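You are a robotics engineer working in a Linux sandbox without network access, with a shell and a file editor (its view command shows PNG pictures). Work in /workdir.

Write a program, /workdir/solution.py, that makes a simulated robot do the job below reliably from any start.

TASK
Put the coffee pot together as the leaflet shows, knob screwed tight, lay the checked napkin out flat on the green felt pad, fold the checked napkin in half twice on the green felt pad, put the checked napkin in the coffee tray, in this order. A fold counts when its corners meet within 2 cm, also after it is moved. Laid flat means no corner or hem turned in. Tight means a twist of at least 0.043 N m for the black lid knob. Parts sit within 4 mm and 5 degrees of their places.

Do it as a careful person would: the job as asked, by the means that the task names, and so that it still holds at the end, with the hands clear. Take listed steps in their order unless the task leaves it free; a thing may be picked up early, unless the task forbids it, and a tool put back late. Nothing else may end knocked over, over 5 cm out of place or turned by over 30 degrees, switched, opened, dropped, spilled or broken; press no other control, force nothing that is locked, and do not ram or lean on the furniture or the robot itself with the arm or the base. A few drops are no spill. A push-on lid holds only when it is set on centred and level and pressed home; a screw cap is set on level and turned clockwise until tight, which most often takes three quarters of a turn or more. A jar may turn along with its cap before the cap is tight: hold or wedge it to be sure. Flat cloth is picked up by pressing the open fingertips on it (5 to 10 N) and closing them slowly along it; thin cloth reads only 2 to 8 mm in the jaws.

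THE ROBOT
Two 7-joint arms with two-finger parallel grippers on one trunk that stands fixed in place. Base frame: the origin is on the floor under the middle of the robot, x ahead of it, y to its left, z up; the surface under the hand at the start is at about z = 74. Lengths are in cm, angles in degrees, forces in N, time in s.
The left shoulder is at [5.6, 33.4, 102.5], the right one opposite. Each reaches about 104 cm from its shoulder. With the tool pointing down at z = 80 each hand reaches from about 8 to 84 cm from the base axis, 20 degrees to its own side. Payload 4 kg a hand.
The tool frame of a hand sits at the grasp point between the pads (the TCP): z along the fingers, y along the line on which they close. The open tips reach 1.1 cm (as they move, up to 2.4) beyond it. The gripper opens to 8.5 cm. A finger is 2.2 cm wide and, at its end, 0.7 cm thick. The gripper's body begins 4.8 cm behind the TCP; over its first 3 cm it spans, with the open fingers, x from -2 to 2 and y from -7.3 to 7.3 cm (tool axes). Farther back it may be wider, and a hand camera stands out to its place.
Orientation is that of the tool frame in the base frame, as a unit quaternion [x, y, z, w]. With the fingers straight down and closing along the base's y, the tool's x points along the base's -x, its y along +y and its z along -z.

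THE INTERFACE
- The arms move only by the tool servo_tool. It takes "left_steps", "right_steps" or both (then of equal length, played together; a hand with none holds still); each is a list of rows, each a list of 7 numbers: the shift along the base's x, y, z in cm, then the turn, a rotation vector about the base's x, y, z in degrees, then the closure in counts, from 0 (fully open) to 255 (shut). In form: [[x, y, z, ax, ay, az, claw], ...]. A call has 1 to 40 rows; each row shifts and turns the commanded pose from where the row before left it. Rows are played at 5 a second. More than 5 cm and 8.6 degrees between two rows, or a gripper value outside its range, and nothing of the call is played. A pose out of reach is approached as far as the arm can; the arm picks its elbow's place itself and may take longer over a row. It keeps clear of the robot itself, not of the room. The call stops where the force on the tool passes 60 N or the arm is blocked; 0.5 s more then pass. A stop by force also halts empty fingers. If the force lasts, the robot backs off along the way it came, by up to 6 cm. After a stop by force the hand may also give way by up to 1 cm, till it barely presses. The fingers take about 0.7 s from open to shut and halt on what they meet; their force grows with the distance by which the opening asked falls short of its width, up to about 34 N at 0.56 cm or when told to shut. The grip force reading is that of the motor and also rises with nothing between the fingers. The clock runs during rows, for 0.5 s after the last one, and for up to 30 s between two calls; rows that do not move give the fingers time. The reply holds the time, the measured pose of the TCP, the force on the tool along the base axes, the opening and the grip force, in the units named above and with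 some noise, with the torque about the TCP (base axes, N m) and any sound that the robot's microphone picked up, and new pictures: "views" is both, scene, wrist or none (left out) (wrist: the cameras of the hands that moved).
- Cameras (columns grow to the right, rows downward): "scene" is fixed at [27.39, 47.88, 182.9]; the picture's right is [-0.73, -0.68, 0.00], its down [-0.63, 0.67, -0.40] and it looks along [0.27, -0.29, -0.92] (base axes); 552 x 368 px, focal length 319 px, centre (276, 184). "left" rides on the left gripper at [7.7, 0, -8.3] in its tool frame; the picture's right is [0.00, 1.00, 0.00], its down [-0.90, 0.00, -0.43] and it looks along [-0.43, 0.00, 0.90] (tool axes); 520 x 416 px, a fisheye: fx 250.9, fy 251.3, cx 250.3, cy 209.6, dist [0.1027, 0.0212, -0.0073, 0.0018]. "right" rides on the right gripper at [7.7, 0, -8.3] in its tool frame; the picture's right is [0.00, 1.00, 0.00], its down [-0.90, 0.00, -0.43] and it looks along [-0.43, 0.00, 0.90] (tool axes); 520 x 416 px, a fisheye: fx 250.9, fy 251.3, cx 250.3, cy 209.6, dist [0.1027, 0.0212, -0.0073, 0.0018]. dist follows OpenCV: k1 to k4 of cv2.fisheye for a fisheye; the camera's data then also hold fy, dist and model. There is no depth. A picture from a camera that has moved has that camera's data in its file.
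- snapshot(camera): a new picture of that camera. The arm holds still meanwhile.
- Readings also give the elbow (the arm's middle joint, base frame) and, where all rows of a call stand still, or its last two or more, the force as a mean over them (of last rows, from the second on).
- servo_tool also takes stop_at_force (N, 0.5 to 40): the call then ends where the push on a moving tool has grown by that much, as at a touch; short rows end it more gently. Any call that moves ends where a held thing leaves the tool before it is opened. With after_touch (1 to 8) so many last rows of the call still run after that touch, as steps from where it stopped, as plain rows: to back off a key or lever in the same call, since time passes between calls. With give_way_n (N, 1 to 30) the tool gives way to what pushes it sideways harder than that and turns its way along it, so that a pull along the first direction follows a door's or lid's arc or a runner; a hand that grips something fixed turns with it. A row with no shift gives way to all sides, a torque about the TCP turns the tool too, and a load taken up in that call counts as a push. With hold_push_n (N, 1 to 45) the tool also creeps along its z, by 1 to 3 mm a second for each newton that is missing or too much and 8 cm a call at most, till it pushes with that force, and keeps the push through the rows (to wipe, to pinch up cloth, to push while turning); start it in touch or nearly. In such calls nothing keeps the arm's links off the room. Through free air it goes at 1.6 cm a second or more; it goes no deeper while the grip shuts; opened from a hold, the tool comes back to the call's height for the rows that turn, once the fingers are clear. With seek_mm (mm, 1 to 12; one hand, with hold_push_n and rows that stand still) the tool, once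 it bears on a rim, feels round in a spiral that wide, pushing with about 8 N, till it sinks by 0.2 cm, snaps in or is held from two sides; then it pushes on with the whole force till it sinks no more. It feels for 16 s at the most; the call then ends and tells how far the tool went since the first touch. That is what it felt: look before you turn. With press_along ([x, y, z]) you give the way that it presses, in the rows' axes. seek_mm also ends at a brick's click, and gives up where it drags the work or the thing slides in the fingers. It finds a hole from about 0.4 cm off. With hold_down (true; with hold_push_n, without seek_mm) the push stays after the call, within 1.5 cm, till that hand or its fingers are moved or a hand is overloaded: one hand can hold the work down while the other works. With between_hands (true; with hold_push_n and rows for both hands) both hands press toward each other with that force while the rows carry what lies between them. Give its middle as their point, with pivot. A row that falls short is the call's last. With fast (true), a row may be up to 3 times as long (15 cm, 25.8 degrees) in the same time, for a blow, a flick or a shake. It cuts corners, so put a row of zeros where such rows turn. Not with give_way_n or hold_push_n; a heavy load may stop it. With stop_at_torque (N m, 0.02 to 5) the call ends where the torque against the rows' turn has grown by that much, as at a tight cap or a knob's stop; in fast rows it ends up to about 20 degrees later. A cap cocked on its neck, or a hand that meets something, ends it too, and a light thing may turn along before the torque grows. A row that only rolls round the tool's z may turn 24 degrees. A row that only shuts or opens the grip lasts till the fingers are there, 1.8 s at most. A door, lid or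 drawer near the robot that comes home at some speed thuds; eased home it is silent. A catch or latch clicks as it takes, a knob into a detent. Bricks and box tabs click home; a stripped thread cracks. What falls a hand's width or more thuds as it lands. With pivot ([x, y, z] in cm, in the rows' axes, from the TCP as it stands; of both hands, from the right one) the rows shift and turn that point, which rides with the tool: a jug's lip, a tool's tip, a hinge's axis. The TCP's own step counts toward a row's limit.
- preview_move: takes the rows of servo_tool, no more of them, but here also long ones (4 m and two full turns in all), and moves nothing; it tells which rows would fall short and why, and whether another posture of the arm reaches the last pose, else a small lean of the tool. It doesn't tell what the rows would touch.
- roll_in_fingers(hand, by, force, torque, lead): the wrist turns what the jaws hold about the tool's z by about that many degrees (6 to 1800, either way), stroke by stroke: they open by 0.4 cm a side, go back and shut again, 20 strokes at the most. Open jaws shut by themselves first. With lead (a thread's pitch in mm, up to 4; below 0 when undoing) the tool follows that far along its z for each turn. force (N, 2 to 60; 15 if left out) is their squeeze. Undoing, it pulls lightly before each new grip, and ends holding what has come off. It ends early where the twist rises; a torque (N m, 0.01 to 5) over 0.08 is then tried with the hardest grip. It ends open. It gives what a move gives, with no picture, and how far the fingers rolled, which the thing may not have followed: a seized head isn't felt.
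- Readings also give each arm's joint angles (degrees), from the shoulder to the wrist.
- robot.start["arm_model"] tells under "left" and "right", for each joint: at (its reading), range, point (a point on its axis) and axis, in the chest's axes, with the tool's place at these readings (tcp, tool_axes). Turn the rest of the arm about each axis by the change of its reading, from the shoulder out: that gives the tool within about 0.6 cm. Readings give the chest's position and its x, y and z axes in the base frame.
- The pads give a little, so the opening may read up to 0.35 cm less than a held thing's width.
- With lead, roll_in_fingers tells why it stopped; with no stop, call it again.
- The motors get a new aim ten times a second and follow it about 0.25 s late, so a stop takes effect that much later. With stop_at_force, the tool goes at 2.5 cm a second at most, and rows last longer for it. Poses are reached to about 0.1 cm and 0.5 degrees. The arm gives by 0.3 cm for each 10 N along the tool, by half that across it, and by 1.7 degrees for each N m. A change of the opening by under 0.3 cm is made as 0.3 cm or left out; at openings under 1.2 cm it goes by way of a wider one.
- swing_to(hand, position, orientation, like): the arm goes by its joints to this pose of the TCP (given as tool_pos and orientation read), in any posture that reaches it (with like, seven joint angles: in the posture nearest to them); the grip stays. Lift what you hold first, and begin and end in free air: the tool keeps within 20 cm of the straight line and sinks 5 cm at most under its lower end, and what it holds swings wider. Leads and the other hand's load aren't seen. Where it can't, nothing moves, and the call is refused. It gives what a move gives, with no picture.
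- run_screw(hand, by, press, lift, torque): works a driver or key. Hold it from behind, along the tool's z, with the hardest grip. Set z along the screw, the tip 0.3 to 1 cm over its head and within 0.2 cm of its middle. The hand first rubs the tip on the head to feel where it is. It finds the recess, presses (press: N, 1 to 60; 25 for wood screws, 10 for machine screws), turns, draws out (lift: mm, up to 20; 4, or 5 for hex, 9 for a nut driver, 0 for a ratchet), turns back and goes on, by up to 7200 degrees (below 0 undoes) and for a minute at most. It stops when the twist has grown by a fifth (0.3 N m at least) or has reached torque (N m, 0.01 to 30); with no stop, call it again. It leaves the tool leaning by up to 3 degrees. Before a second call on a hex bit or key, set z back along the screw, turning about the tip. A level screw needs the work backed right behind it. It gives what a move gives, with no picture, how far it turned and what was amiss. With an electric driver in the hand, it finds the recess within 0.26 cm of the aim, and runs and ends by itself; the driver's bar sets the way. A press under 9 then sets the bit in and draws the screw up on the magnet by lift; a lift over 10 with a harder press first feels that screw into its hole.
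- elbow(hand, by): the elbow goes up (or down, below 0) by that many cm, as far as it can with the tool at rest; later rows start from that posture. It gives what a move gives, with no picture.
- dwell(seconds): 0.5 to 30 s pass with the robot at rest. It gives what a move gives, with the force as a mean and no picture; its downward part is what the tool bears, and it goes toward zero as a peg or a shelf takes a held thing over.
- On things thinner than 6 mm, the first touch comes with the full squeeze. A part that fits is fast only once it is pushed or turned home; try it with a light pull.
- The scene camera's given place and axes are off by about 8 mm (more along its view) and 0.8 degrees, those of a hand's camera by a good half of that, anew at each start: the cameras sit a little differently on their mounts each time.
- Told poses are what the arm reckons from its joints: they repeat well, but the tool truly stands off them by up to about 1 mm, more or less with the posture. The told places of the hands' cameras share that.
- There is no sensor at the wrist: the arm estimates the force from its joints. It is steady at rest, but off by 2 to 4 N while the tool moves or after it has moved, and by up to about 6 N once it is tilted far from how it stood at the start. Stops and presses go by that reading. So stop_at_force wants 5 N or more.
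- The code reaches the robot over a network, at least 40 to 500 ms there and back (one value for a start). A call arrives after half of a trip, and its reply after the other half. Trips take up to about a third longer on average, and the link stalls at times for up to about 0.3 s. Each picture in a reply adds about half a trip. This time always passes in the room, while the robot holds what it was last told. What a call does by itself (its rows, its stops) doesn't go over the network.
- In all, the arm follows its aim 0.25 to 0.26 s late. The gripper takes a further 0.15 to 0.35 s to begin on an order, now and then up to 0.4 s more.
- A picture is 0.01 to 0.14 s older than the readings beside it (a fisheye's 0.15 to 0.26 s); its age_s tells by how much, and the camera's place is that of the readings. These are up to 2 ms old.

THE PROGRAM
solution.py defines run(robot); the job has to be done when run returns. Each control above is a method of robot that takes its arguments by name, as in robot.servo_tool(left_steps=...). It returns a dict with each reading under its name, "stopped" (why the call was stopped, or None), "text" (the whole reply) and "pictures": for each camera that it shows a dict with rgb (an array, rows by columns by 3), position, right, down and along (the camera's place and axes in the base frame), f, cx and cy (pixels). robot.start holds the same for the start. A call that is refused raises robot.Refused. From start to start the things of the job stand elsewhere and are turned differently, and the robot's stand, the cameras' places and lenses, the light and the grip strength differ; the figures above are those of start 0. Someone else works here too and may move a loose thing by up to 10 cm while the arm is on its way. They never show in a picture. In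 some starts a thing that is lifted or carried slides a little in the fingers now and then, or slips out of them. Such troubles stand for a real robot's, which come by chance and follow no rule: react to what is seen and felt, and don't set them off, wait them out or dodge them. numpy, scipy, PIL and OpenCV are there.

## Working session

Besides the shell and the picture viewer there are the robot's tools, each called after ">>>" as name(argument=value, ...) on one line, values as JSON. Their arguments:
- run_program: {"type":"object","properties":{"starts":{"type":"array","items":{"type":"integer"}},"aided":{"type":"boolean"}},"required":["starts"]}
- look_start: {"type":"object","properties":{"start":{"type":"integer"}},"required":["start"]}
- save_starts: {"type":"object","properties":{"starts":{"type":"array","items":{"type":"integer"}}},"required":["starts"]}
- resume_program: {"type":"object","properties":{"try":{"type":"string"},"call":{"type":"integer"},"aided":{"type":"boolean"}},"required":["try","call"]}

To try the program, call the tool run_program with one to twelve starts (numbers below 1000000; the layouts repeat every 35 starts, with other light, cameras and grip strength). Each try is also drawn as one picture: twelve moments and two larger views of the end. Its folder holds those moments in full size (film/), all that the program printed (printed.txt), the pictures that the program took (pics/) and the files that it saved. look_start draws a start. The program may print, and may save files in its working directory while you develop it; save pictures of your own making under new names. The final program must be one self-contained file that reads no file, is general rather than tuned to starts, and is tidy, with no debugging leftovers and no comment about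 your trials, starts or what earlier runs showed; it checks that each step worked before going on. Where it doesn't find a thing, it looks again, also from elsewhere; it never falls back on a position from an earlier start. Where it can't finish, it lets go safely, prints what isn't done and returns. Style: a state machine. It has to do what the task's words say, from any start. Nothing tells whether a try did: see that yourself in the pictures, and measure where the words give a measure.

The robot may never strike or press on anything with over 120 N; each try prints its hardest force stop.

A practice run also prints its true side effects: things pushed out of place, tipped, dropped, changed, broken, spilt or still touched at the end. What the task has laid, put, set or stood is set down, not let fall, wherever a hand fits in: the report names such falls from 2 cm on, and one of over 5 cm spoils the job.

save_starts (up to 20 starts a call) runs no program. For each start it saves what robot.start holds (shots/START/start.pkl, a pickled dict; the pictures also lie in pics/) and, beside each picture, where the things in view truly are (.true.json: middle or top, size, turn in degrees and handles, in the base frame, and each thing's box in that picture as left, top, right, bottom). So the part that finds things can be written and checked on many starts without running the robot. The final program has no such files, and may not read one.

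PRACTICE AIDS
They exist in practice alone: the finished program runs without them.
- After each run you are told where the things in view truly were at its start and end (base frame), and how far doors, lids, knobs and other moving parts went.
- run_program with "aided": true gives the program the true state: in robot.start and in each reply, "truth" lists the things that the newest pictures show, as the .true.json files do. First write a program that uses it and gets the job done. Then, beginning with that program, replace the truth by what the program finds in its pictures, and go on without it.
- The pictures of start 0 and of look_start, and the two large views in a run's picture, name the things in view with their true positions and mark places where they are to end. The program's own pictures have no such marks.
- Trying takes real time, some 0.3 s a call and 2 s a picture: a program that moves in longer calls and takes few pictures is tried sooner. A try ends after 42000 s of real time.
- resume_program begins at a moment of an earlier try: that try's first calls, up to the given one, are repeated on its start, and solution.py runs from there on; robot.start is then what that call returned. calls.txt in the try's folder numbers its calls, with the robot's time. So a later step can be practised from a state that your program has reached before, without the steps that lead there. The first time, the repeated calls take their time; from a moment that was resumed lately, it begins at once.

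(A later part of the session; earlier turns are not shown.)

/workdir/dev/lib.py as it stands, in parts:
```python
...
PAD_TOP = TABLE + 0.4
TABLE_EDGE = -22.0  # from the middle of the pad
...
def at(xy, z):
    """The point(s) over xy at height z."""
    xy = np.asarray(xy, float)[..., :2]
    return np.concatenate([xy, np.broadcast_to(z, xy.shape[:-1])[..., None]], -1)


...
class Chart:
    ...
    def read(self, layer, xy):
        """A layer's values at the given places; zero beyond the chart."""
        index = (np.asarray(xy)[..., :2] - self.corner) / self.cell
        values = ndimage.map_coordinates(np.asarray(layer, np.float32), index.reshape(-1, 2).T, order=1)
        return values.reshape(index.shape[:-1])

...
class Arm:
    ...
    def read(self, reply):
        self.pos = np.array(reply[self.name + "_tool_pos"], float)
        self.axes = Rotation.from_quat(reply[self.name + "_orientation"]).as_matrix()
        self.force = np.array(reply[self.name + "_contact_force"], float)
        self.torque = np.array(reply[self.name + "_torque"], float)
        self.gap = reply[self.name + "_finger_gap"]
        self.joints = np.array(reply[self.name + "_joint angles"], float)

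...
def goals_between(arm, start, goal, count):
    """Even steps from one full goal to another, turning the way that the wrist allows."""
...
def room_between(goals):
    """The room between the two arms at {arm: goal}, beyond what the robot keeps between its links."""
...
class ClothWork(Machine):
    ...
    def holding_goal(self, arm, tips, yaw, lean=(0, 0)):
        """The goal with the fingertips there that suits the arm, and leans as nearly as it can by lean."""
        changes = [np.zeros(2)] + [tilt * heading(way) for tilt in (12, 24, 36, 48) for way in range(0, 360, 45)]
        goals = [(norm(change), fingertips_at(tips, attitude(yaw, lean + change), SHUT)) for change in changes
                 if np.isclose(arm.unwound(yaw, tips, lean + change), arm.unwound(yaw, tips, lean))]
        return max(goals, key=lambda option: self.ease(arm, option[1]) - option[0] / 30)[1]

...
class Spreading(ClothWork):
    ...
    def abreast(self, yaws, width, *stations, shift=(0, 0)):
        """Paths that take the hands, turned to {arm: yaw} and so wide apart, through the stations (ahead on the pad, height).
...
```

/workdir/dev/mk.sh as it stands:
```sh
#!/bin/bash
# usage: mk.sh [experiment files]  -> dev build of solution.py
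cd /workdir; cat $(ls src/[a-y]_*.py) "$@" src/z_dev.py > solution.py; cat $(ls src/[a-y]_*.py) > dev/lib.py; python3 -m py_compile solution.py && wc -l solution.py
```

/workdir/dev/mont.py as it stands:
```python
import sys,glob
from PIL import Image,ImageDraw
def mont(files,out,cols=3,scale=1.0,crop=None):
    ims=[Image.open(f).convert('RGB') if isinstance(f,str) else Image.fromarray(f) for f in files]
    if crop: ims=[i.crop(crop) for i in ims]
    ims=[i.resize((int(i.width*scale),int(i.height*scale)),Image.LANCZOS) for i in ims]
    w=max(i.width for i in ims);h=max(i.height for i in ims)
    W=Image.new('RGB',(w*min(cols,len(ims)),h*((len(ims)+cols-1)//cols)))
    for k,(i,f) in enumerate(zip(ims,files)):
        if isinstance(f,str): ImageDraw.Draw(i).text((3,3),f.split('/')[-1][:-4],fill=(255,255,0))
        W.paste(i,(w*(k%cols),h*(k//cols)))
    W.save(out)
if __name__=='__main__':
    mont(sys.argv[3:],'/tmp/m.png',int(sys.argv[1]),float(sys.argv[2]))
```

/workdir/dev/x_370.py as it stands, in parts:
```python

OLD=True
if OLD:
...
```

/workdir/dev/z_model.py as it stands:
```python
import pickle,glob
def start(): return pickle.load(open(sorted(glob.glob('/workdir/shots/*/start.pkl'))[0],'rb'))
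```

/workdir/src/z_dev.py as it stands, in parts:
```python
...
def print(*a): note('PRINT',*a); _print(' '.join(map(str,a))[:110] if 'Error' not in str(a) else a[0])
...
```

View /workdir/runs/136_start370/pics/507_scene.png

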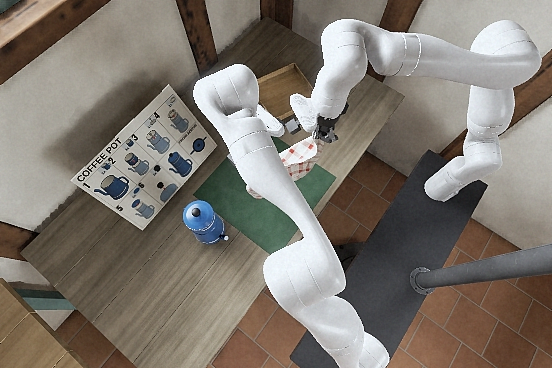

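```bash
cd /workdir && sed -i 's/^OLD=True/OLD=False/' dev/x_370.py && dev/mk.sh dev/x_370.py && sed -n 150,420p src/n_cloth.py
```

```text
2352 solution.py
        """
        span = other.place - one.place
        beside = np.mean((self.cloth.cells - one.place) @ heading(bearing(span) + 90) > 0)
        beside = min(beside, 1 - beside)
        if not 17 < norm(span) < 38 or beside > 0.3:
            return -np.inf
        corners = np.clip((np.array([one.likeness, other.likeness]) - 0.3) / 0.45, 0, 1)
        one_hem = corners.min() * (abs(one.stripes - other.stripes) == 1)
        persists = sum(area > 0.8 * SIDE ** 2 for area in self.areas) > 2
        return (corners.sum() + 0.5 * one_hem - 1.5 * beside + min(norm(span), 30) / 30 + 0.3 * abs(unit(span)[1])
                - (one.place[0] + other.place[0]) / (20 if persists else 400) + 0.2 * max(self.misses - 1, 0) * self.chance.normal())

    def pinch_options(self, arm, nip):
        """(merit, goal) for each way in which the arm can make the nip."""
        ground = min(self.room.ground(nip.place + out * heading(nip.across)) for out in (-2.5, 2.5))
        for yaw, tilt in itertools.product((nip.across - 90, nip.across + 90), range(-36, 37, 12)):
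            lean = tilt * heading(nip.across - 90) + nip.roll * heading(nip.across)
            goal = fingertips_at(at(nip.place, ground + 0.05), attitude(yaw, lean), nip.gap)
            ease = min(arm.slack(goal._replace(pos=goal.pos + 3 * UP)), self.ease(arm, goal))
            wound = abs(arm.unwound(yaw, nip.place) + nip.rotation + 15 * arm.side)
            if ease > 0:
                yield ease - abs(tilt) / 6 - max(wound - 100, 0) / 15, goal

    def plan_pinch(self, nips):
        """The easiest {arm: goal} for the pinches {arm: nip}; None if there is none."""
        plans = []
        for choice in itertools.product(*(self.pinch_options(arm, nip) for arm, nip in nips.items())):
            merits, goals = zip(*choice)
            plans.append((sum(merits), dict(zip(nips, goals))))
        return next((goals for _, goals in sorted(plans, key=lambda plan: -plan[0]) if room_between(goals) > 1), None)

    def plan_lay(self, one, other):
        """The pinches of two tips, and how far each hand then turns for the napkin to trail toward the robot."""
        for left, right in sorted(((one, other), (other, one)), key=lambda pair: -pair[0].place[1]):
            swing = wrap(90 - bearing(left.place - right.place))
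            turned_over = (self.cloth.centre - right.place) @ heading(-swing) > 0
            nips = {self.rig.left: self.nip_at(left), self.rig.right: self.nip_at(right)}
            rotations = {arm: swing - turned_over * np.clip(2 * wrap(nip.across + swing), -80, 80) for arm, nip in nips.items()}
            nips = {arm: nip._replace(rotation=rotations[arm]) for arm, nip in nips.items()}
            if abs(swing) < 115 and (goals := self.plan_pinch(nips)):
                note("plan", swing, turned_over)
                return goals, rotations
        return None

    def pinch(self, goals):
        """Presses the open fingertips on the cloth at {arm: goal}, shuts them slowly and lifts a little."""
        self.misses += 1
        self.hover(goals)
        self.rig.move({arm: [goal._replace(pos=goal.pos + UP), goal] for arm, goal in goals.items()})
        for share in (0.35, 0.0):
            rows = {arm: [[0.0, 0.0, -0.001 * bool(k), 0.0, 0.0, 0.0, counts(np.interp(k, [0, 5], [arm.gap, share * goal.gap]))]
                          for k in range(8)] for arm, goal in goals.items()}
            self.rig.play(rows, hold_push_n=7)
        self.bear({arm: [Goal(goal.pos + 3 * UP)] for arm, goal in goals.items()}, step=1.5)
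        note("pinched", [arm.gap for arm in goals], "variant", self.misses - 1)
        self.check_hold(goals)

    def abreast(self, yaws, width, *stations, shift=(0, 0)):
        """Paths that take the hands, turned to {arm: yaw} and so wide apart, through the stations (ahead on the pad, height).

        Hands that are close turn their cameras less toward each other.
        """
        middle = self.pad.centre + [0, min(14.7 - width / 2, -0.7)] + shift
        inward = np.interp(width, [17, 22, 23], [25, 55, 180])
        yaws = {arm: arm.side * max(arm.side * yaw, -inward) for arm, yaw in yaws.items()}
        return {arm: [self.holding_goal(arm, at(middle + [x, arm.side * width / 2], PAD_TOP + z), yaw) for x, z in stations]
                for arm, yaw in yaws.items()}

    def hanging_paths(self, yaws, width):
        """Paths up over the pad, on which the hands go round each other rather than cut across."""
        paths = self.abreast(yaws, width, (-8, 37))
        halfway = {arm: goals_between(arm, arm.goal, goal, 2)[1] for arm, (goal,) in paths.items()}
        apart = halfway[self.rig.left].pos - halfway[self.rig.right].pos
        bulge = unit(apart) * max(min(width, 22) - norm(apart), 0) / 2
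        return {arm: [arm.within_reach(goal._replace(pos=goal.pos + arm.side * bulge))] + paths[arm] for arm, goal in halfway.items()}

    def laying_paths(self, yaws, width):
        """Paths across the pad, shifted where the hands need more room to pass the pot, the tray or each other."""
        options = []
        for shift in sorted(itertools.product((0, -4, -8, -12), (0, -2, -5, 3)), key=norm):
            paths = self.abreast(yaws, width, (-8, 7), (3, 4), (8, 2.5), (13.5, 1), shift=shift)
            rooms = [room_between(dict(zip(paths, goals))) for goals in zip(*paths.values())]
            rooms += [self.ease(arm, goal._replace(gap=2.8)) for arm, path in paths.items() for goal in path]
            options.append((min(rooms) - norm(shift) / 20, paths))
            note("LANE", shift, np.array([min(rooms)]), np.array(list(yaws.values())))
            if min(rooms) > 0:
                return paths
        return max(options, key=lambda option: option[0])[1]

    def stroking_paths(self, arm, corner, centre):
        """Paths on which the arm strokes a corner out toward its tip, while the other hand holds the napkin down."""
        holder, inward = self.rig.other(arm), unit(centre - corner)
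        end = self.holding_goal(arm, at(corner - 1.5 * inward, PAD_TOP), wrap(bearing(inward) + 90, 180))
        press = self.holding_goal(holder, at(centre + 14 * inward, PAD_TOP - 0.2), 0, (0, -12 * holder.side))
        stations = (8.5, 1.5), (8.5, 0.35), (4.5, 0.35), (1.5, 0.25), (0, 0.25), (0, 3)
        return {arm: [end._replace(pos=end.pos + at(inside * inward, height)) for inside, height in stations],
                holder: [press._replace(pos=press.pos + height * UP) for _, height in stations]}

    def slide(self, *poses):
        self.shove(poses, {arm: [0, 10 * arm.side] for arm in self.rig.arms})

    # The states.

    def begin(self):
        self.laid = False
        return self.assess

    def assess(self):
        self.cloth = cloth = self.look_at_cloth()
        self.shape = shape = cloth.quadrangle()
        note("CLOTH area", cloth.area, "open", TRUTH.get("checked napkin", {}).get("lies_open"), shape.hems, shape.missing, shape.waviness, TRUTH.get("checked napkin", {}).get("own_corners"))
        square = np.abs(shape.hems - SIDE).max() < 1.5 and shape.waviness < 1.6 and shape.missing.max() < 3.5
        if self.laid and square and self.slides < 5:
            astray = norm(shape.centre - self.home) > 1 or abs(shape.yaw) > 2
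            if abs(shape.yaw) > 5 or (astray and self.pad.beyond(shape.corners).max() > -1.3):
                return self.square_up
            if shape.missing.max() < (0.8 + 0.1 * min(self.visits["smooth"], 5) if self.strokes else CURLED) and shape.waviness < 1.0:
                return None
            if shape.missing.max() >= CURLED and self.strokes < 2:
                return self.smooth
        self.strokes = self.slides = 0
        self.areas.append(cloth.area)
        stuck = len(self.areas) > 3 and max(self.areas[-3:]) < min(self.areas[-4] + 40, 0.7 * SIDE ** 2)
        if cloth.area > 0.31 * SIDE ** 2 and not stuck:
            pairs = [(self.worth(*pair), pair) for pair in itertools.combinations(cloth.tips(), 2)]
            for worth, pair in sorted(pairs, key=lambda option: -option[0]):
                self.plan = np.isfinite(worth) and self.plan_lay(*pair)
                if self.plan:
                    note("PAIR", min(t.likeness for t in pair) > .55, *pair)
                    return self.lay_by_two
        self.areas.clear()
        return self.lay_by_one

    def lay_by_one(self):
        """Hangs the napkin from one tip, which undoes its tangles, and draws it out along the pad."""
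        arm, middle = self.rig.right, self.cloth.centre
        tips = sorted(self.cloth.tips(), key=lambda tip: -max(tip.likeness, 0.5) + (self.misses > 1) * self.chance.normal())
        nips = [self.nip_at(tip)._replace(rotation=wrap(-90 - tip.inward, 180)) for tip in tips]
        inner = sorted(self.cloth.cells[::len(self.cloth.cells) // 40 + 1], key=lambda place: norm(place - middle))
        for nip in nips + [Nip(place, bearing(arm.outward(place)) + 90, 5) for place in inner]:
            if goals := self.plan_pinch({arm: nip}):
                break
        else:
            raise Trouble("no part of the napkin is within reach")
        note("ONE", Tip(nip.place - 1.6 * heading(nip.across), float(nip.across), 0.0, 0))
        self.pinch(goals)
        yaw = yaw_and_lean(arm.axes)[0] + nip.rotation
        end = at(self.pad.centre + [-3, 14], PAD_TOP + 1)
        way = [at(nip.place, PAD_TOP + 36), end + [0, -45, 46], end + [0, -22, 23], end]
        self.bear({arm: [self.holding_goal(arm, point, yaw) for point in way[:2]]}, rest=3)
        self.check_hold([arm])
        self.bear({arm: [self.holding_goal(arm, point, yaw) for point in way[2:]]}, step=3.5)
        self.release([arm])
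        self.misses = 0
        self.room.napkin = end[:2] + [0, -18]
        return self.assess

    def lay_by_two(self):
        """Hangs the napkin from two tips, pulls it taut, and draws it onto the pad over the table's edge."""
        rig, (goals, rotations) = self.rig, self.plan
        self.pinch(goals)
        self.room.napkin = self.pad.centre
        yaws = {arm: arm.unwound(yaw_and_lean(arm.axes)[0], arm.pos) for arm in goals}
        between = (rig.left.pos + rig.right.pos) / 2
        width = max(norm(rig.left.fingertips - rig.right.fingertips) - 2, 17)
        self.bear({arm: [arm.within_reach(Goal(at(0.95 * arm.pos + 0.05 * between, PAD_TOP + 14), arm.axes))] for arm in goals})
        self.check_hold(goals)
        yaws = {arm: np.clip(yaw + rotations[arm] + 15 * arm.side, -135, 135) - 15 * arm.side for arm, yaw in yaws.items()}
        self.bear(self.hanging_paths(yaws, width), rest=2)
        self.check_hold(goals)
        rig.move({rig.right: [Goal(rig.right.pos + [0, width - 42, 0])]}, step=0.4, stop_at_force=7)
        width = min(norm(rig.left.fingertips - rig.right.fingertips) - 0.6, 35)
        note("STRETCH", width + 0.6, rig.left.force, rig.right.force)
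        self.check_hold(goals)
        self.bear(self.abreast(yaws, width, (TABLE_EDGE - 4, 36), (TABLE_EDGE - 4, 19)), step=3, rest=3)
        self.bear(self.laying_paths(yaws, width), step=2.5)
        self.release(goals)
        self.misses, self.laid = 0, True
        return self.assess

    def square_up(self):
        """Presses lightly with both hands, and so slides the napkin straight and to the middle of the pad."""
        self.slides += 1
        self.slide([*self.shape.centre, self.shape.yaw], [*self.home, self.pad.yaw])
        self.room.napkin = self.pad.centre
        return self.assess

    def smooth(self):
        """Strokes the curled corners flat. One that lies too near the pot or the tray is first drawn away from it."""
        shape, centre = self.shape, self.shape.centre
        for k in np.flatnonzero(shape.missing >= CURLED):
            arm = self.rig.left if k > 1 else self.rig.right
            for shift in np.outer((0, 3, 6), unit(shape.centre - shape.corners[k])):
                paths = self.stroking_paths(arm, shape.corners[k] + shift, shape.centre + shift)
                note("STROKE", k, shift, self.is_clear(paths))
                if self.is_clear(paths):
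                    before, centre = centre, shape.centre + shift
                    if norm(centre - before) > 1:
                        self.slide([*before, shape.yaw], [*centre, shape.yaw])
                    self.hover({hand: path[1] for hand, path in paths.items()})
                    self.rig.move(paths, step=1.2)
                    break
        self.strokes += 1
        return self.assess
```

>>> resume_program(try="134_start370", call=441, aided=true)

```text
start 370: the program ran to its end; ended at 1147 s after 13 calls; force stops 0; side effects: none; picture: runs/137_start370/film.png
truly, at the start (base frame, cm): blue enamel pot middle [63.5, 30.4, 80.0], turned 3.0 degrees; filter chamber middle [57.9, 43.6, 78.0], turned -90.0 degrees; coffee tamper middle [59.8, 60.3, 76.7], turned -141.0 degrees; water sieve middle [45.0, 54.4, 74.9], turned 87.0 degrees; enamel lid middle [44.7, 37.3, 75.5], turned -110.0 degrees; black lid knob middle [74.1, 46.8, 75.1], turned -126.0 degrees; checked napkin middle [46.4, -27.7, 75.9], its own corners [[38.3, -18.0, 74.1], [36.8, -27.0, 74.9], [46.1, -29.3, 78.3], [48.5, -21.7, 74.1]], 21% lying open; green felt pad top [58.0, 5.3, 74.4], turned -90.0 degrees; coffee tray top [77.4, -32.1, 74.5], turned -113.0 degrees
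truly, at the end (base frame, cm): blue enamel pot middle [63.5, 30.4, 80.0], turned 3.0 degrees; filter chamber middle [63.7, 30.3, 88.6], turned -109.0 degrees; water sieve middle [63.8, 30.4, 91.9], turned -7.0 degrees; enamel lid middle [63.8, 30.3, 93.5], turned 50.0 degrees; black lid knob middle [63.8, 30.3, 95.7], turned 100.0 degrees; checked napkin middle [60.2, 4.5, 74.6], its own corners [[43.4, 17.5, 75.7], [47.6, -12.4, 75.3], [75.9, -7.2, 75.7], [72.4, 18.9, 74.5]], 92% lying open; green felt pad top [58.0, 5.3, 74.4], turned -90.0 degrees; coffee tray top [77.4, -32.1, 74.5], turned -113.0 degrees; leaflet middle [92.6, 24.6, 87.3], turned -88.0 degrees; coffee tray middle [77.4, -32.1, 75.5], turned -113.0 degrees
```

```bash
cd /workdir && cat runs/137_start370/printed.txt | tail -30; cat runs/137_start370/log.txt | cut -c1-260 | tail -40
```

```text
[0|3]    #1 pic 0 right run<run<<module><_run_code
[0|3] CLOTH area 430.27 open 0.42 [39.75 64.14 19.2  18.02] [ 7.81 23.47  2.6   0.42] 8.67 [[54.7, 20.6, 76.6], [54.8, 1.0, 74.5], [57.4, -19.4, 74.1], [48.6, -2.6, 77.5]]
[0|4] plan -32.74 True
[0|4] PAIR False Tip(place=array([ 57.06306838, -19.07671781]), inward=76.93829728517278, likeness=0.45316776633262634, stripes=0) Tip(place=array([47.61306838, -4.37671781]), inward=50.37763859622746, likeness=0.1983795017004013, stripes=0)
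[1102|8]    #2 servo_tool  |r [57.86, -17.72, 82.48] F[-1.9, -0.8, 0.0] T0.04 g4.59 q[-5, 56, -36, 70, 22, 70, 138] E-36  
[1106|10]    #3 servo_tool  |l [48.19, -2.91, 82.82] F[0.9, 1.3, 0.6] T-0.14 g4.64 q[37, 40, -8, 95, 15, 34, -14] E17  
[1108|13]    #4 servo_tool  |l [48.27, -2.91, 76.88] F[1.0, 0.7, 2.2] T0.02 g4.64 q[38, 46, -6, 97, 16, 26, -16] E15 |r [57.9, -17.61, 76.46] F[-0.6, -0.8, 4.9] T-0.04 g4.59 q[-4, 61, -34, 72, 24, 64, 137] E-36  
[1112|27]    #5 servo_tool {'hold_push_n': 7} |l [48.5, -2.93, 77.15] F[2.8, 1.7, 6.6] T-0.05 g1.35 q[38, 45, -6, 97, 16, 26, -16] E15 |r [57.92, -17.92, 76.63] F[-3.0, -3.9, 7.4] T-0.06 g1.4 q[-4, 61, -34, 72, 24, 64, 138] E-36  
[1119|59]    #6 servo_tool {'hold_push_n': 7} |l [48.4, -2.93, 77.16] F[0.8, 1.9, 0.8] T-0.05 g0.27 q[38, 45, -6, 97, 16, 26, -16] E15 |r [57.9, -17.62, 76.61] F[-1.7, 0.2, 2.1] T0.05 g0.19 q[-4, 61, -34, 72, 24, 64, 137] E-36 STOP stopped in row 5 (left hand)
[1120|63]    #7 servo_tool  |l [48.28, -2.96, 79.83] F[1.6, 1.1, -0.6] T-0.11 g0.19 q[38, 42, -6, 96, 16, 30, -16] E16 |r [57.88, -17.72, 79.44] F[-1.3, 0.4, 1.4] T-0.06 g0.19 q[-4, 58, -35, 72, 23, 67, 138] E-36  
[1120|63] pinched [0.19, 0.19] variant 0
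[1122|71]    #8 servo_tool  |l [48.54, -3.37, 88.29] F[1.6, 0.9, 0.2] T0.04 g0.19 q[36, 35, -9, 91, 13, 43, -13] E19 |r [57.62, -17.46, 88.2] F[-1.1, -0.3, 0.9] T0.06 g0.19 q[-5, 52, -37, 67, 20, 77, 138] E-36  
[1122|71] HANG [np.float64(-107.40523577205047), np.float64(54.100884417536406)] 17 [(-39.38518485170316, array([11.23982343, -5.72984567])), (166.836110689644, array([-11.08254436,   5.09174278]))]
[1127|97]    #9 servo_tool  |l [49.99, 13.04, 113.94] F[1.1, 0.6, 0.5] T0.0 g0.19 q[20, 24, -8, 58, 3, 97, -2] E28 |r [50.03, -3.94, 113.87] F[0.0, 0.1, 0.2] T0.07 g0.19 q[31, 32, -5, 46, 3, 102, -10] E-22  
[1130|113]    #10 servo_tool {'stop_at_force': 7} |r [49.89, -8.43, 113.95] F[-0.6, 2.6, 0.0] T0.06 g0.19 q[26, 27, -5, 54, 2, 99, -5] E-25 STOP stopped in row 14 (right hand): the force on the tool changed by as much as was asked; the stopped in row 14 (right
[1130|113] STRETCH 20.86 [ 0.5 -1.9  0.8] [-0.6  2.6  0. ]
[1134|130]    #11 servo_tool  |l [32.01, 14.75, 95.84] F[0.6, -0.1, 1.0] T0.16 g0.19 q[21, 8, -15, 116, 3, 56, 6] E31 |r [32.06, -5.7, 95.75] F[-0.4, 0.8, 0.5] T-0.03 g0.19 q[36, 16, -14, 106, 5, 59, -8] E-27  
[1134|131] LANE (0, 0) [-0.06] [-107.41   54.1 ]
[1134|131] LANE (0, -2) [-0.06] [-107.41   54.1 ]
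[1134|131] LANE (0, 3) [-0.34] [-107.41   54.1 ]
[1134|131] LANE (-4, 0) [-0.06] [-107.41   54.1 ]
[1134|132] LANE (-4, -2) [-0.06] [-107.41   54.1 ]
[1134|132] LANE (0, -5) [-0.06] [-107.41   54.1 ]
[1134|132] LANE (-4, 3) [-1.66] [-107.41   54.1 ]
[1134|132] LANE (-4, -5) [-0.06] [-107.41   54.1 ]
[1134|133] LANE (-8, 0) [-0.06] [-107.41   54.1 ]
[1134|133] LANE (-8, -2) [-0.06] [-107.41   54.1 ]
[1134|133] LANE (-8, 3) [-1.66] [-107.41   54.1 ]
[1134|133] LANE (-8, -5) [-0.06] [-107.41   54.1 ]
[1134|134] LANE (-12, 0) [-0.06] [-107.41   54.1 ]
[1134|134] LANE (-12, -2) [-0.06] [-107.41   54.1 ]
[1134|134] LANE (-12, 3) [-1.66] [-107.41   54.1 ]
[1134|134] LANE (-12, -5) [-0.06] [-107.41   54.1 ]
[1143|172]    #12 servo_tool  |l [71.5, 14.63, 77.74] F[0.5, 1.1, 0.0] T0.1 g0.19 q[13, 67, -9, 43, 9, 70, 26] E25 |r [71.48, -5.6, 77.88] F[-1.3, 0.3, 0.8] T-0.04 g0.19 q[21, 73, -9, 29, 8, 78, 20] E-19  
[1147|181]    #13 servo_tool  |l [71.49, 14.6, 85.33] F[-0.2, 0.3, 0.1] T-0.1 g2.81 q[13, 62, -9, 39, 8, 79, 26] E25 |r [71.5, -5.67, 85.38] F[-0.7, 0.0, 0.8] T-0.07 g2.81 q[21, 70, -9, 22, 8, 88, 21] E-19  
[1147|181] end
```

View /workdir/runs/137_start370/film.png

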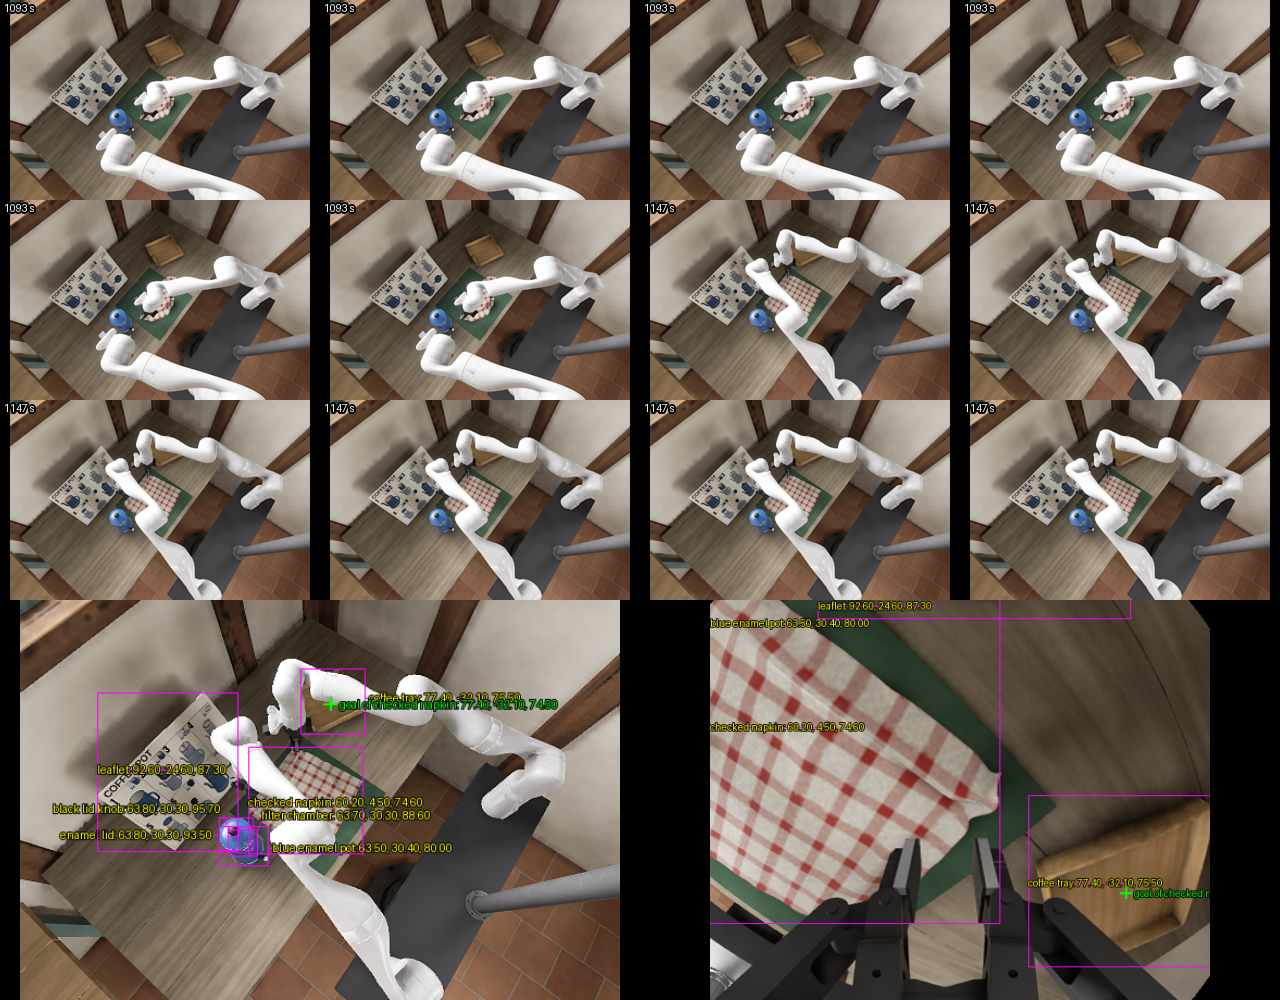

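```bash
cd /workdir && cat dev/t_rb.py; grep -n "def room_between" -B32 -A22 src/*.py | cut -d- -f3- | cut -c1-170; grep -n "def holding_goal" -A16 src/n_cloth.py; grep -n "def goals_between" -A16 src/*.py | cut -c1-190; cat dev/lq.py
```

```text
from t_f0 import *
import z_model,builtins; builtins.TRUTH={}
class Bot:
    Refused=KeyError
    start=z_model.start()
out=[]
for run in runs(*sys.argv[2:]):
    txt=open(run+'/log.txt').read()
    if 'KEEP' not in txt or not os.path.exists(run+'/log.pkl'): continue
    l=[x for x in txt.split('\n') if 'KEEP' in x][0]; k=eval(l[l.index('{'):])
    rig=Rig(Bot()); rig.room=r=room_of(run); r.posts={n:[(np.array(p[0]),p[1],p[2]) for p in v] for n,v in k['posts'].items()}
    D=pickle.load(open(run+'/log.pkl','rb')); last=None; L=txt.split('\n')
    for i,l in enumerate(L):
        m=re.search(r'pic (\d+) right',l)
        if m: last=int(m.group(1))
        m=re.search(r'pinched \[[\d.]+, [\d.]+\] variant (\d)',l)
        if m:
            P=[np.array(eval(x)) for x in re.findall(r'\|[lr] (\[.*?\])',L[i-1])]
            if len(P)<2 or norm(P[0]-P[1])>24.5: continue
            v=mk(D[last]); s=Spreading(rig); s.misses=int(m.group(1)); s.look_at_cloth=lambda:Cloth(v,v.on_plane(v.middle+[0,-60],74.4)[:2],r)
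            if s.assess()!=s.lay_by_two: continue
            goals,rot=s.plan
            yaws={a:a.unwound(yaw_and_lean(g.axes)[0],g.pos) for a,g in goals.items()}
            width=max(norm(goals[rig.left].pos-goals[rig.right].pos)-2,17)
            y2={a:np.clip(y+rot[a]+15*a.side,-135,135)-15*a.side for a,y in yaws.items()}
            mid=(goals[rig.left].pos+goals[rig.right].pos)/2
            for a,g in goals.items(): a.pos,a.axes,a.asked_gap=a.within_reach(Goal(at(.95*g.pos+.05*mid,88.4),g.axes,0.))
            p=s.hanging_paths(y2,width)
            G={a:goals_between(a,a.goal,p[a][0],3)+goals_between(a,*p[a],3)[1:] for a in goals}
            rooms=[round(float(room_between({a:G[a][k] for a in G})),1) for k in range(7)]
            nxt=[x for x in L[i+1:i+6] if 'STOP' in x and 'force on the tool' not in x or 'PRINT' in x]
            print('%5.1f'%min(rooms),run[14:],last,'w %.1f'%width,np.round(list(y2.values())),rooms,'slack %.1f'%min(a.slack(g) for a in G for g in G[a]),nxt[0][-90:] if nxt else '',flush=True)
        forearm = unit(wrist - elbow) @ goal.axes
        bend, roll = np.degrees(np.arccos(np.clip(forearm[2], -1, 1))), abs(bearing(forearm))
        return min(self.upper + self.fore - 0.5 - norm(span), norm(span) - 25, norm(span[:2]) - 18,
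                   (113 - bend) / 3, (bend - 12) / 3, (165 - roll) / 3)

    def outline(self, goal, load=None):
        """Points on forearm and hand at the goal, and on the load, which is given in the tool frame."""
        local = np.concatenate(gripper_solids(goal.gap) + [WRIST_AND_CAMERA] + ([] if load is None else [load]))
        forearm = np.linspace(*self.forearm(goal), 7)[:, None] + 4.5 * np.r_[np.eye(3), -np.eye(3)]
        return np.r_[goal.pos + local @ goal.axes.T, forearm.reshape(-1, 3)]

    def within_reach(self, goal):
        """The goal, drawn in toward the shoulder if the arm is too short for it."""
        span = goal.pos - self.hand * goal.axes[:, 2] - self.shoulder
        level = np.sqrt(max((self.upper + self.fore - 1.0) ** 2 - span[2] ** 2, 0))
        return goal._replace(pos=goal.pos - at(unit(span[:2]), 0) * max(norm(span[:2]) - level, 0))


def goals_between(arm, start, goal, count):
    """Even steps from one full goal to another, turning the way that the wrist allows."""
    ends = []
    for end in (start, goal):
        yaw, lean = yaw_and_lean(end.axes)
        ends.append(np.r_[end.pos, arm.unwound(yaw, end.pos, lean), lean, end.gap])
    return [Goal(step[:3], attitude(step[3], step[4:6]), step[6]) for step in np.linspace(*ends, count + 1)]


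def rows_between(arm, start, goal, count):
    return [[*map(float, then.pos - now.pos), *map(float, rotvec_of(then.axes @ now.axes.T)), counts(then.gap)]
            for now, then in itertools.pairwise(goals_between(arm, start, goal, count))]


src/c_arm.py:117:def room_between(goals):
    """The room between the two arms at {arm: goal}, beyond what the robot keeps between its links."""
    if len(goals) < 2:
        return np.inf
    hands = [arm.outline(goal)[::2] for arm, goal in goals.items()]
    links = [np.concatenate([np.linspace(*ends, 12) for ends in itertools.pairwise(
        [arm.shoulder, *arm.forearm(goal), goal.pos - 14 * goal.axes[:, 2]])]) for arm, goal in goals.items()]
    return min(norm(hands[0][:, None] - hands[1]).min() - 2.3, norm(links[0][:, None] - links[1]).min() - 15)


class Room:
    """Where things were last seen, and how the napkin looked when it lay flat.

    The hands must keep clear of posts (upright cylinders), the leaflet and the tray's walls.
    """

    def __init__(self):
        self.pad = self.tray = self.napkin = self.flat = None
        self.posts = {}

    def ground(self, xy):
        return PAD_TOP if self.pad.beyond(xy) < 0 else TRAY_FLOOR if self.tray.beyond(xy) < 0 else TABLE

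36:    def holding_goal(self, arm, tips, yaw, lean=(0, 0)):
37-        """The goal with the fingertips there that suits the arm, and leans as nearly as it can by lean."""
38-        changes = [np.zeros(2)] + [tilt * heading(way) for tilt in (12, 24, 36, 48) for way in range(0, 360, 45)]
39-        goals = [(norm(change), fingertips_at(tips, attitude(yaw, lean + change), SHUT)) for change in changes
40-                 if np.isclose(arm.unwound(yaw, tips, lean + change), arm.unwound(yaw, tips, lean))]
41-        return max(goals, key=lambda option: self.ease(arm, option[1]) - option[0] / 30)[1]
42-
43-    def hover(self, goals):
44-        """Takes the hands over {arm: goal}, first the one that the other is less in the way of."""
45-        over = {arm: arm.within_reach(goal._replace(pos=goal.pos + 6 * UP)) for arm, goal in goals.items()}
46-        now = {arm: arm.goal for arm in self.rig.arms}
47-        for arm in sorted(over, key=lambda arm: -room_between(now | {arm: over[arm]})):
48-            self.rig.travel(arm, over[arm])
49-
50-    def check_hold(self, arms):
51-        if not all(map(holds_cloth, arms)):
52-            raise Trouble("the fingers do not hold the cloth")
src/c_arm.py:103:def goals_between(arm, start, goal, count):
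src/c_arm.py-104-    """Even steps from one full goal to another, turning the way that the wrist allows."""
src/c_arm.py-105-    ends = []
src/c_arm.py-106-    for end in (start, goal):
src/c_arm.py-107-        yaw, lean = yaw_and_lean(end.axes)
src/c_arm.py-108-        ends.append(np.r_[end.pos, arm.unwound(yaw, end.pos, lean), lean, end.gap])
src/c_arm.py-109-    return [Goal(step[:3], attitude(step[3], step[4:6]), step[6]) for step in np.linspace(*ends, count + 1)]
src/c_arm.py-110-
src/c_arm.py-111-
src/c_arm.py-112-def rows_between(arm, start, goal, count):
src/c_arm.py-113-    return [[*map(float, then.pos - now.pos), *map(float, rotvec_of(then.axes @ now.axes.T)), counts(then.gap)]
src/c_arm.py-114-            for now, then in itertools.pairwise(goals_between(arm, start, goal, count))]
src/c_arm.py-115-
src/c_arm.py-116-
src/c_arm.py-117-def room_between(goals):
src/c_arm.py-118-    """The room between the two arms at {arm: goal}, beyond what the robot keeps between its links."""
src/c_arm.py-119-    if len(goals) < 2:
"""left-hand views from an unaided run's pics, on the dev lib"""
from ld import *
import json,os
from types import SimpleNamespace as NS
from PIL import Image
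CAM=np.c_[[0,1,0],[-0.9026,0,-0.4305],[-0.4305,0,0.9026]]
def pics(run,hand='left'):
    d=glob.glob('/workdir/runs/%s'%run)[0]+'/pics/'; out={}
    for f in sorted([f for f in os.listdir(d) if f.endswith(hand+'.png')],key=lambda f:int(f.split('_')[0])):
        p=json.load(open(d+f[:-3]+'json')); p['file']=d+f; n=int(f.split('_')[0])
        if n: out[n]=p
    return out
def view(p,mount,gap=OPEN):
    p=dict(p,rgb=np.array(Image.open(p['file']).convert('RGB')))
    ax=np.c_[p['right'],p['down'],p['along']]@CAM.T
    return View(p,NS(pos=np.array(p['position'])-ax@CAMERA_AT,axes=ax,gap=gap,mount=mount))
def setup(run):
    P=pics(run); vs=[view(p,np.zeros(6)) for p in list(P.values())[:5]]
    mount,pad,mis=calibrate(vs,find_pad(vs[-1]))
    return P,mount,pad
def sheet(ims,n=3,f='/tmp/o1.png'):
    ims=list(ims)
    while len(ims)%n: ims.append(ims[0]*0)
    Image.fromarray(np.vstack([np.hstack(ims[i:i+n]) for i in range(0,len(ims),n)])).save(f)
```

```bash
cd /workdir/dev && python3 - <<'E'
s=open('t_rb.py').read()
s=s.replace("            nxt=[x for x in L[i+1:i+6]","""            middle=s.pad.centre+[0,min(14.7-width/2,-0.7)]
            po={a:s.holding_goal(a,at(middle+[-8,a.side*width/2],PAD_TOP+37),y) for a,y in y2.items()}
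            GO={a:goals_between(a,a.goal,po[a],6) for a in goals}
            old=min(room_between({a:GO[a][k] for a in GO}) for k in range(7))
            st=[x for x in L[i+1:i+8] if 'STRETCH' in x]; aft=np.nan; w2=np.nan
            if st:
                w2=min(float(st[0].split('STRETCH')[1].split()[0])-0.6,35)
                q=s.abreast(y2,w2,(TABLE_EDGE-4,36))
                s0={rig.left:p[rig.left][-1],rig.right:p[rig.right][-1]._replace(pos=p[rig.right][-1].pos+[0,width-w2-0.6,0])}
                GA={a:goals_between(a,s0[a],q[a][0],6) for a in goals}
                aft=min(room_between({a:GA[a][k] for a in GA}) for k in range(7))
            nxt=[x for x in L[i+1:i+6]""")
s=s.replace("print('%5.1f'%min(rooms),","print('%5.1f old %5.1f after %5.1f (w %.0f)'%(min(rooms),old,aft,w2),np.round(list(yaws.values())),")
open('t_rb2.py','w').write(s)
E
head -20 t_f0.py; ls ../runs | cut -d_ -f1 | sort -u | tr '\n' ' '; grep -l "pinched \[[0-9.]*, " ../runs/*/log.txt | wc -l
```

```text
"""collects (flat view, first-fold check view, truth) from dev runs"""
from ld import *
import re,os
def room_of(run):
    l=[x for x in open(run+'/log.txt') if 'KEEP' in x][0]; k=eval(l[l.index('{'):])
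    r=Room(); r.pad=Rectangle(np.array(k['pad'][0]),k['pad'][1],np.array(k['pad'][2])); r.tray=Rectangle(np.array(k['tray'][0]),k['tray'][1],np.array(k['tray'][2])); return r
if __name__=='__main__':
    out=[]
    for run in runs(*sys.argv[1:]):
        if not os.path.exists(run+'/log.pkl') or 'KEEP' not in open(run+'/log.txt').read(): continue
        D=pickle.load(open(run+'/log.pkl','rb')); last=None; cur=None; state=None
        for l in open(run+'/log.txt'):
            m=re.search(r'pic (\d+) right',l)
            if m: last=int(m.group(1))
            m=re.search(r'STATE (\w+)',l)
            if m: state=m.group(1)
            if '] FOLD0' in l: cur=dict(run=run,flat=D[last])
            if 'TRIAL top' in l and cur is not None: cur['far2' if 'one' in cur else 'far']=np.array([float(x) for x in re.findall(r'-?\d+\.?\d*',re.findall(r'\[\[.*?\]\]',l)[0])]).reshape(2,2); cur['mid2' if 'one' in cur else 'mid']=D[last-1],D[last]
            if 'PRINT the' in l and cur is not None: cur.setdefault('rej',state+str(len([k for k in cur if k in('one','two','tray')])))
            if '] FOLD1' in l and cur is not None:
002 003 004 005 006 007 008 009 010 011 012 013 014 015 016 017 018 019 020 021 022 023 024 025 026 027 028 029 030 031 032 033 034 035 036 037 038 039 040 041 042 043 044 045 046 047 048 049 050 051 052 053 054 055 056 057 058 059 060 061 062 063 064 065 066 067 068 069 070 071 072 073 074 075 076 077 078 079 080 081 082 083 084 085 086 087 088 089 090 091 092 093 094 095 096 097 098 099 100 101 102 103 104 105 106 107 108 109 110 111 112 113 114 115 116 117 118 119 120 121 122 123 124 125 126 127 128 129 130 131 132 133 134 135 136 137 173
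```

```bash
cd /workdir/dev && grep -n "def runs" -A6 ld.py; time timeout 500 python3 t_rb2.py x '09*' '1[0-2]*' 2>&1 | cut -c1-230 | sort -n | head -60
```

```text
14:def runs(*pre): return [r for p in pre for r in sorted(glob.glob(f'/workdir/runs/{p}*' if '_' not in p else f'/workdir/runs/{p}'),key=lambda s:int(s.split('start')[-1]))]
15-def label(im,s,y=12): im=np.ascontiguousarray(im); cv2.putText(im,s,(3,y),0,.45,(0,0,0),3); cv2.putText(im,s,(3,y),0,.45,(255,255,0),1); return im
16-
17-def loadcal(run):
18-    V=load(run); M=pickle.load(open('/workdir/dev/mounts.pkl','rb'))
19-    for v in V:
20-        if not v.mount.any(): v.remount(M[run.split('start')[-1],v.arm][0]); v.mask_hand(4)
 -0.8 old  -1.3 after   0.0 (w 20) [-169.  128.] 096_start80 45 w 19.7 [-63.  74.] [2.3, -0.2, -0.6, -0.8, -0.6, -0.2, 1.5] slack 2.2 
        ~~~~^^^^^^^^^^^^^^^^
    txt=open(run+'/log.txt').read()
  File "/workdir/dev/t_rb2.py", line 8, in <module>
FileNotFoundError: [Errno 2] No such file or directory: '/workdir/runs/117_start20/log.txt'
Traceback (most recent call last):
real	0m9.813s
user	0m7.101s
sys	0m0.568s
```

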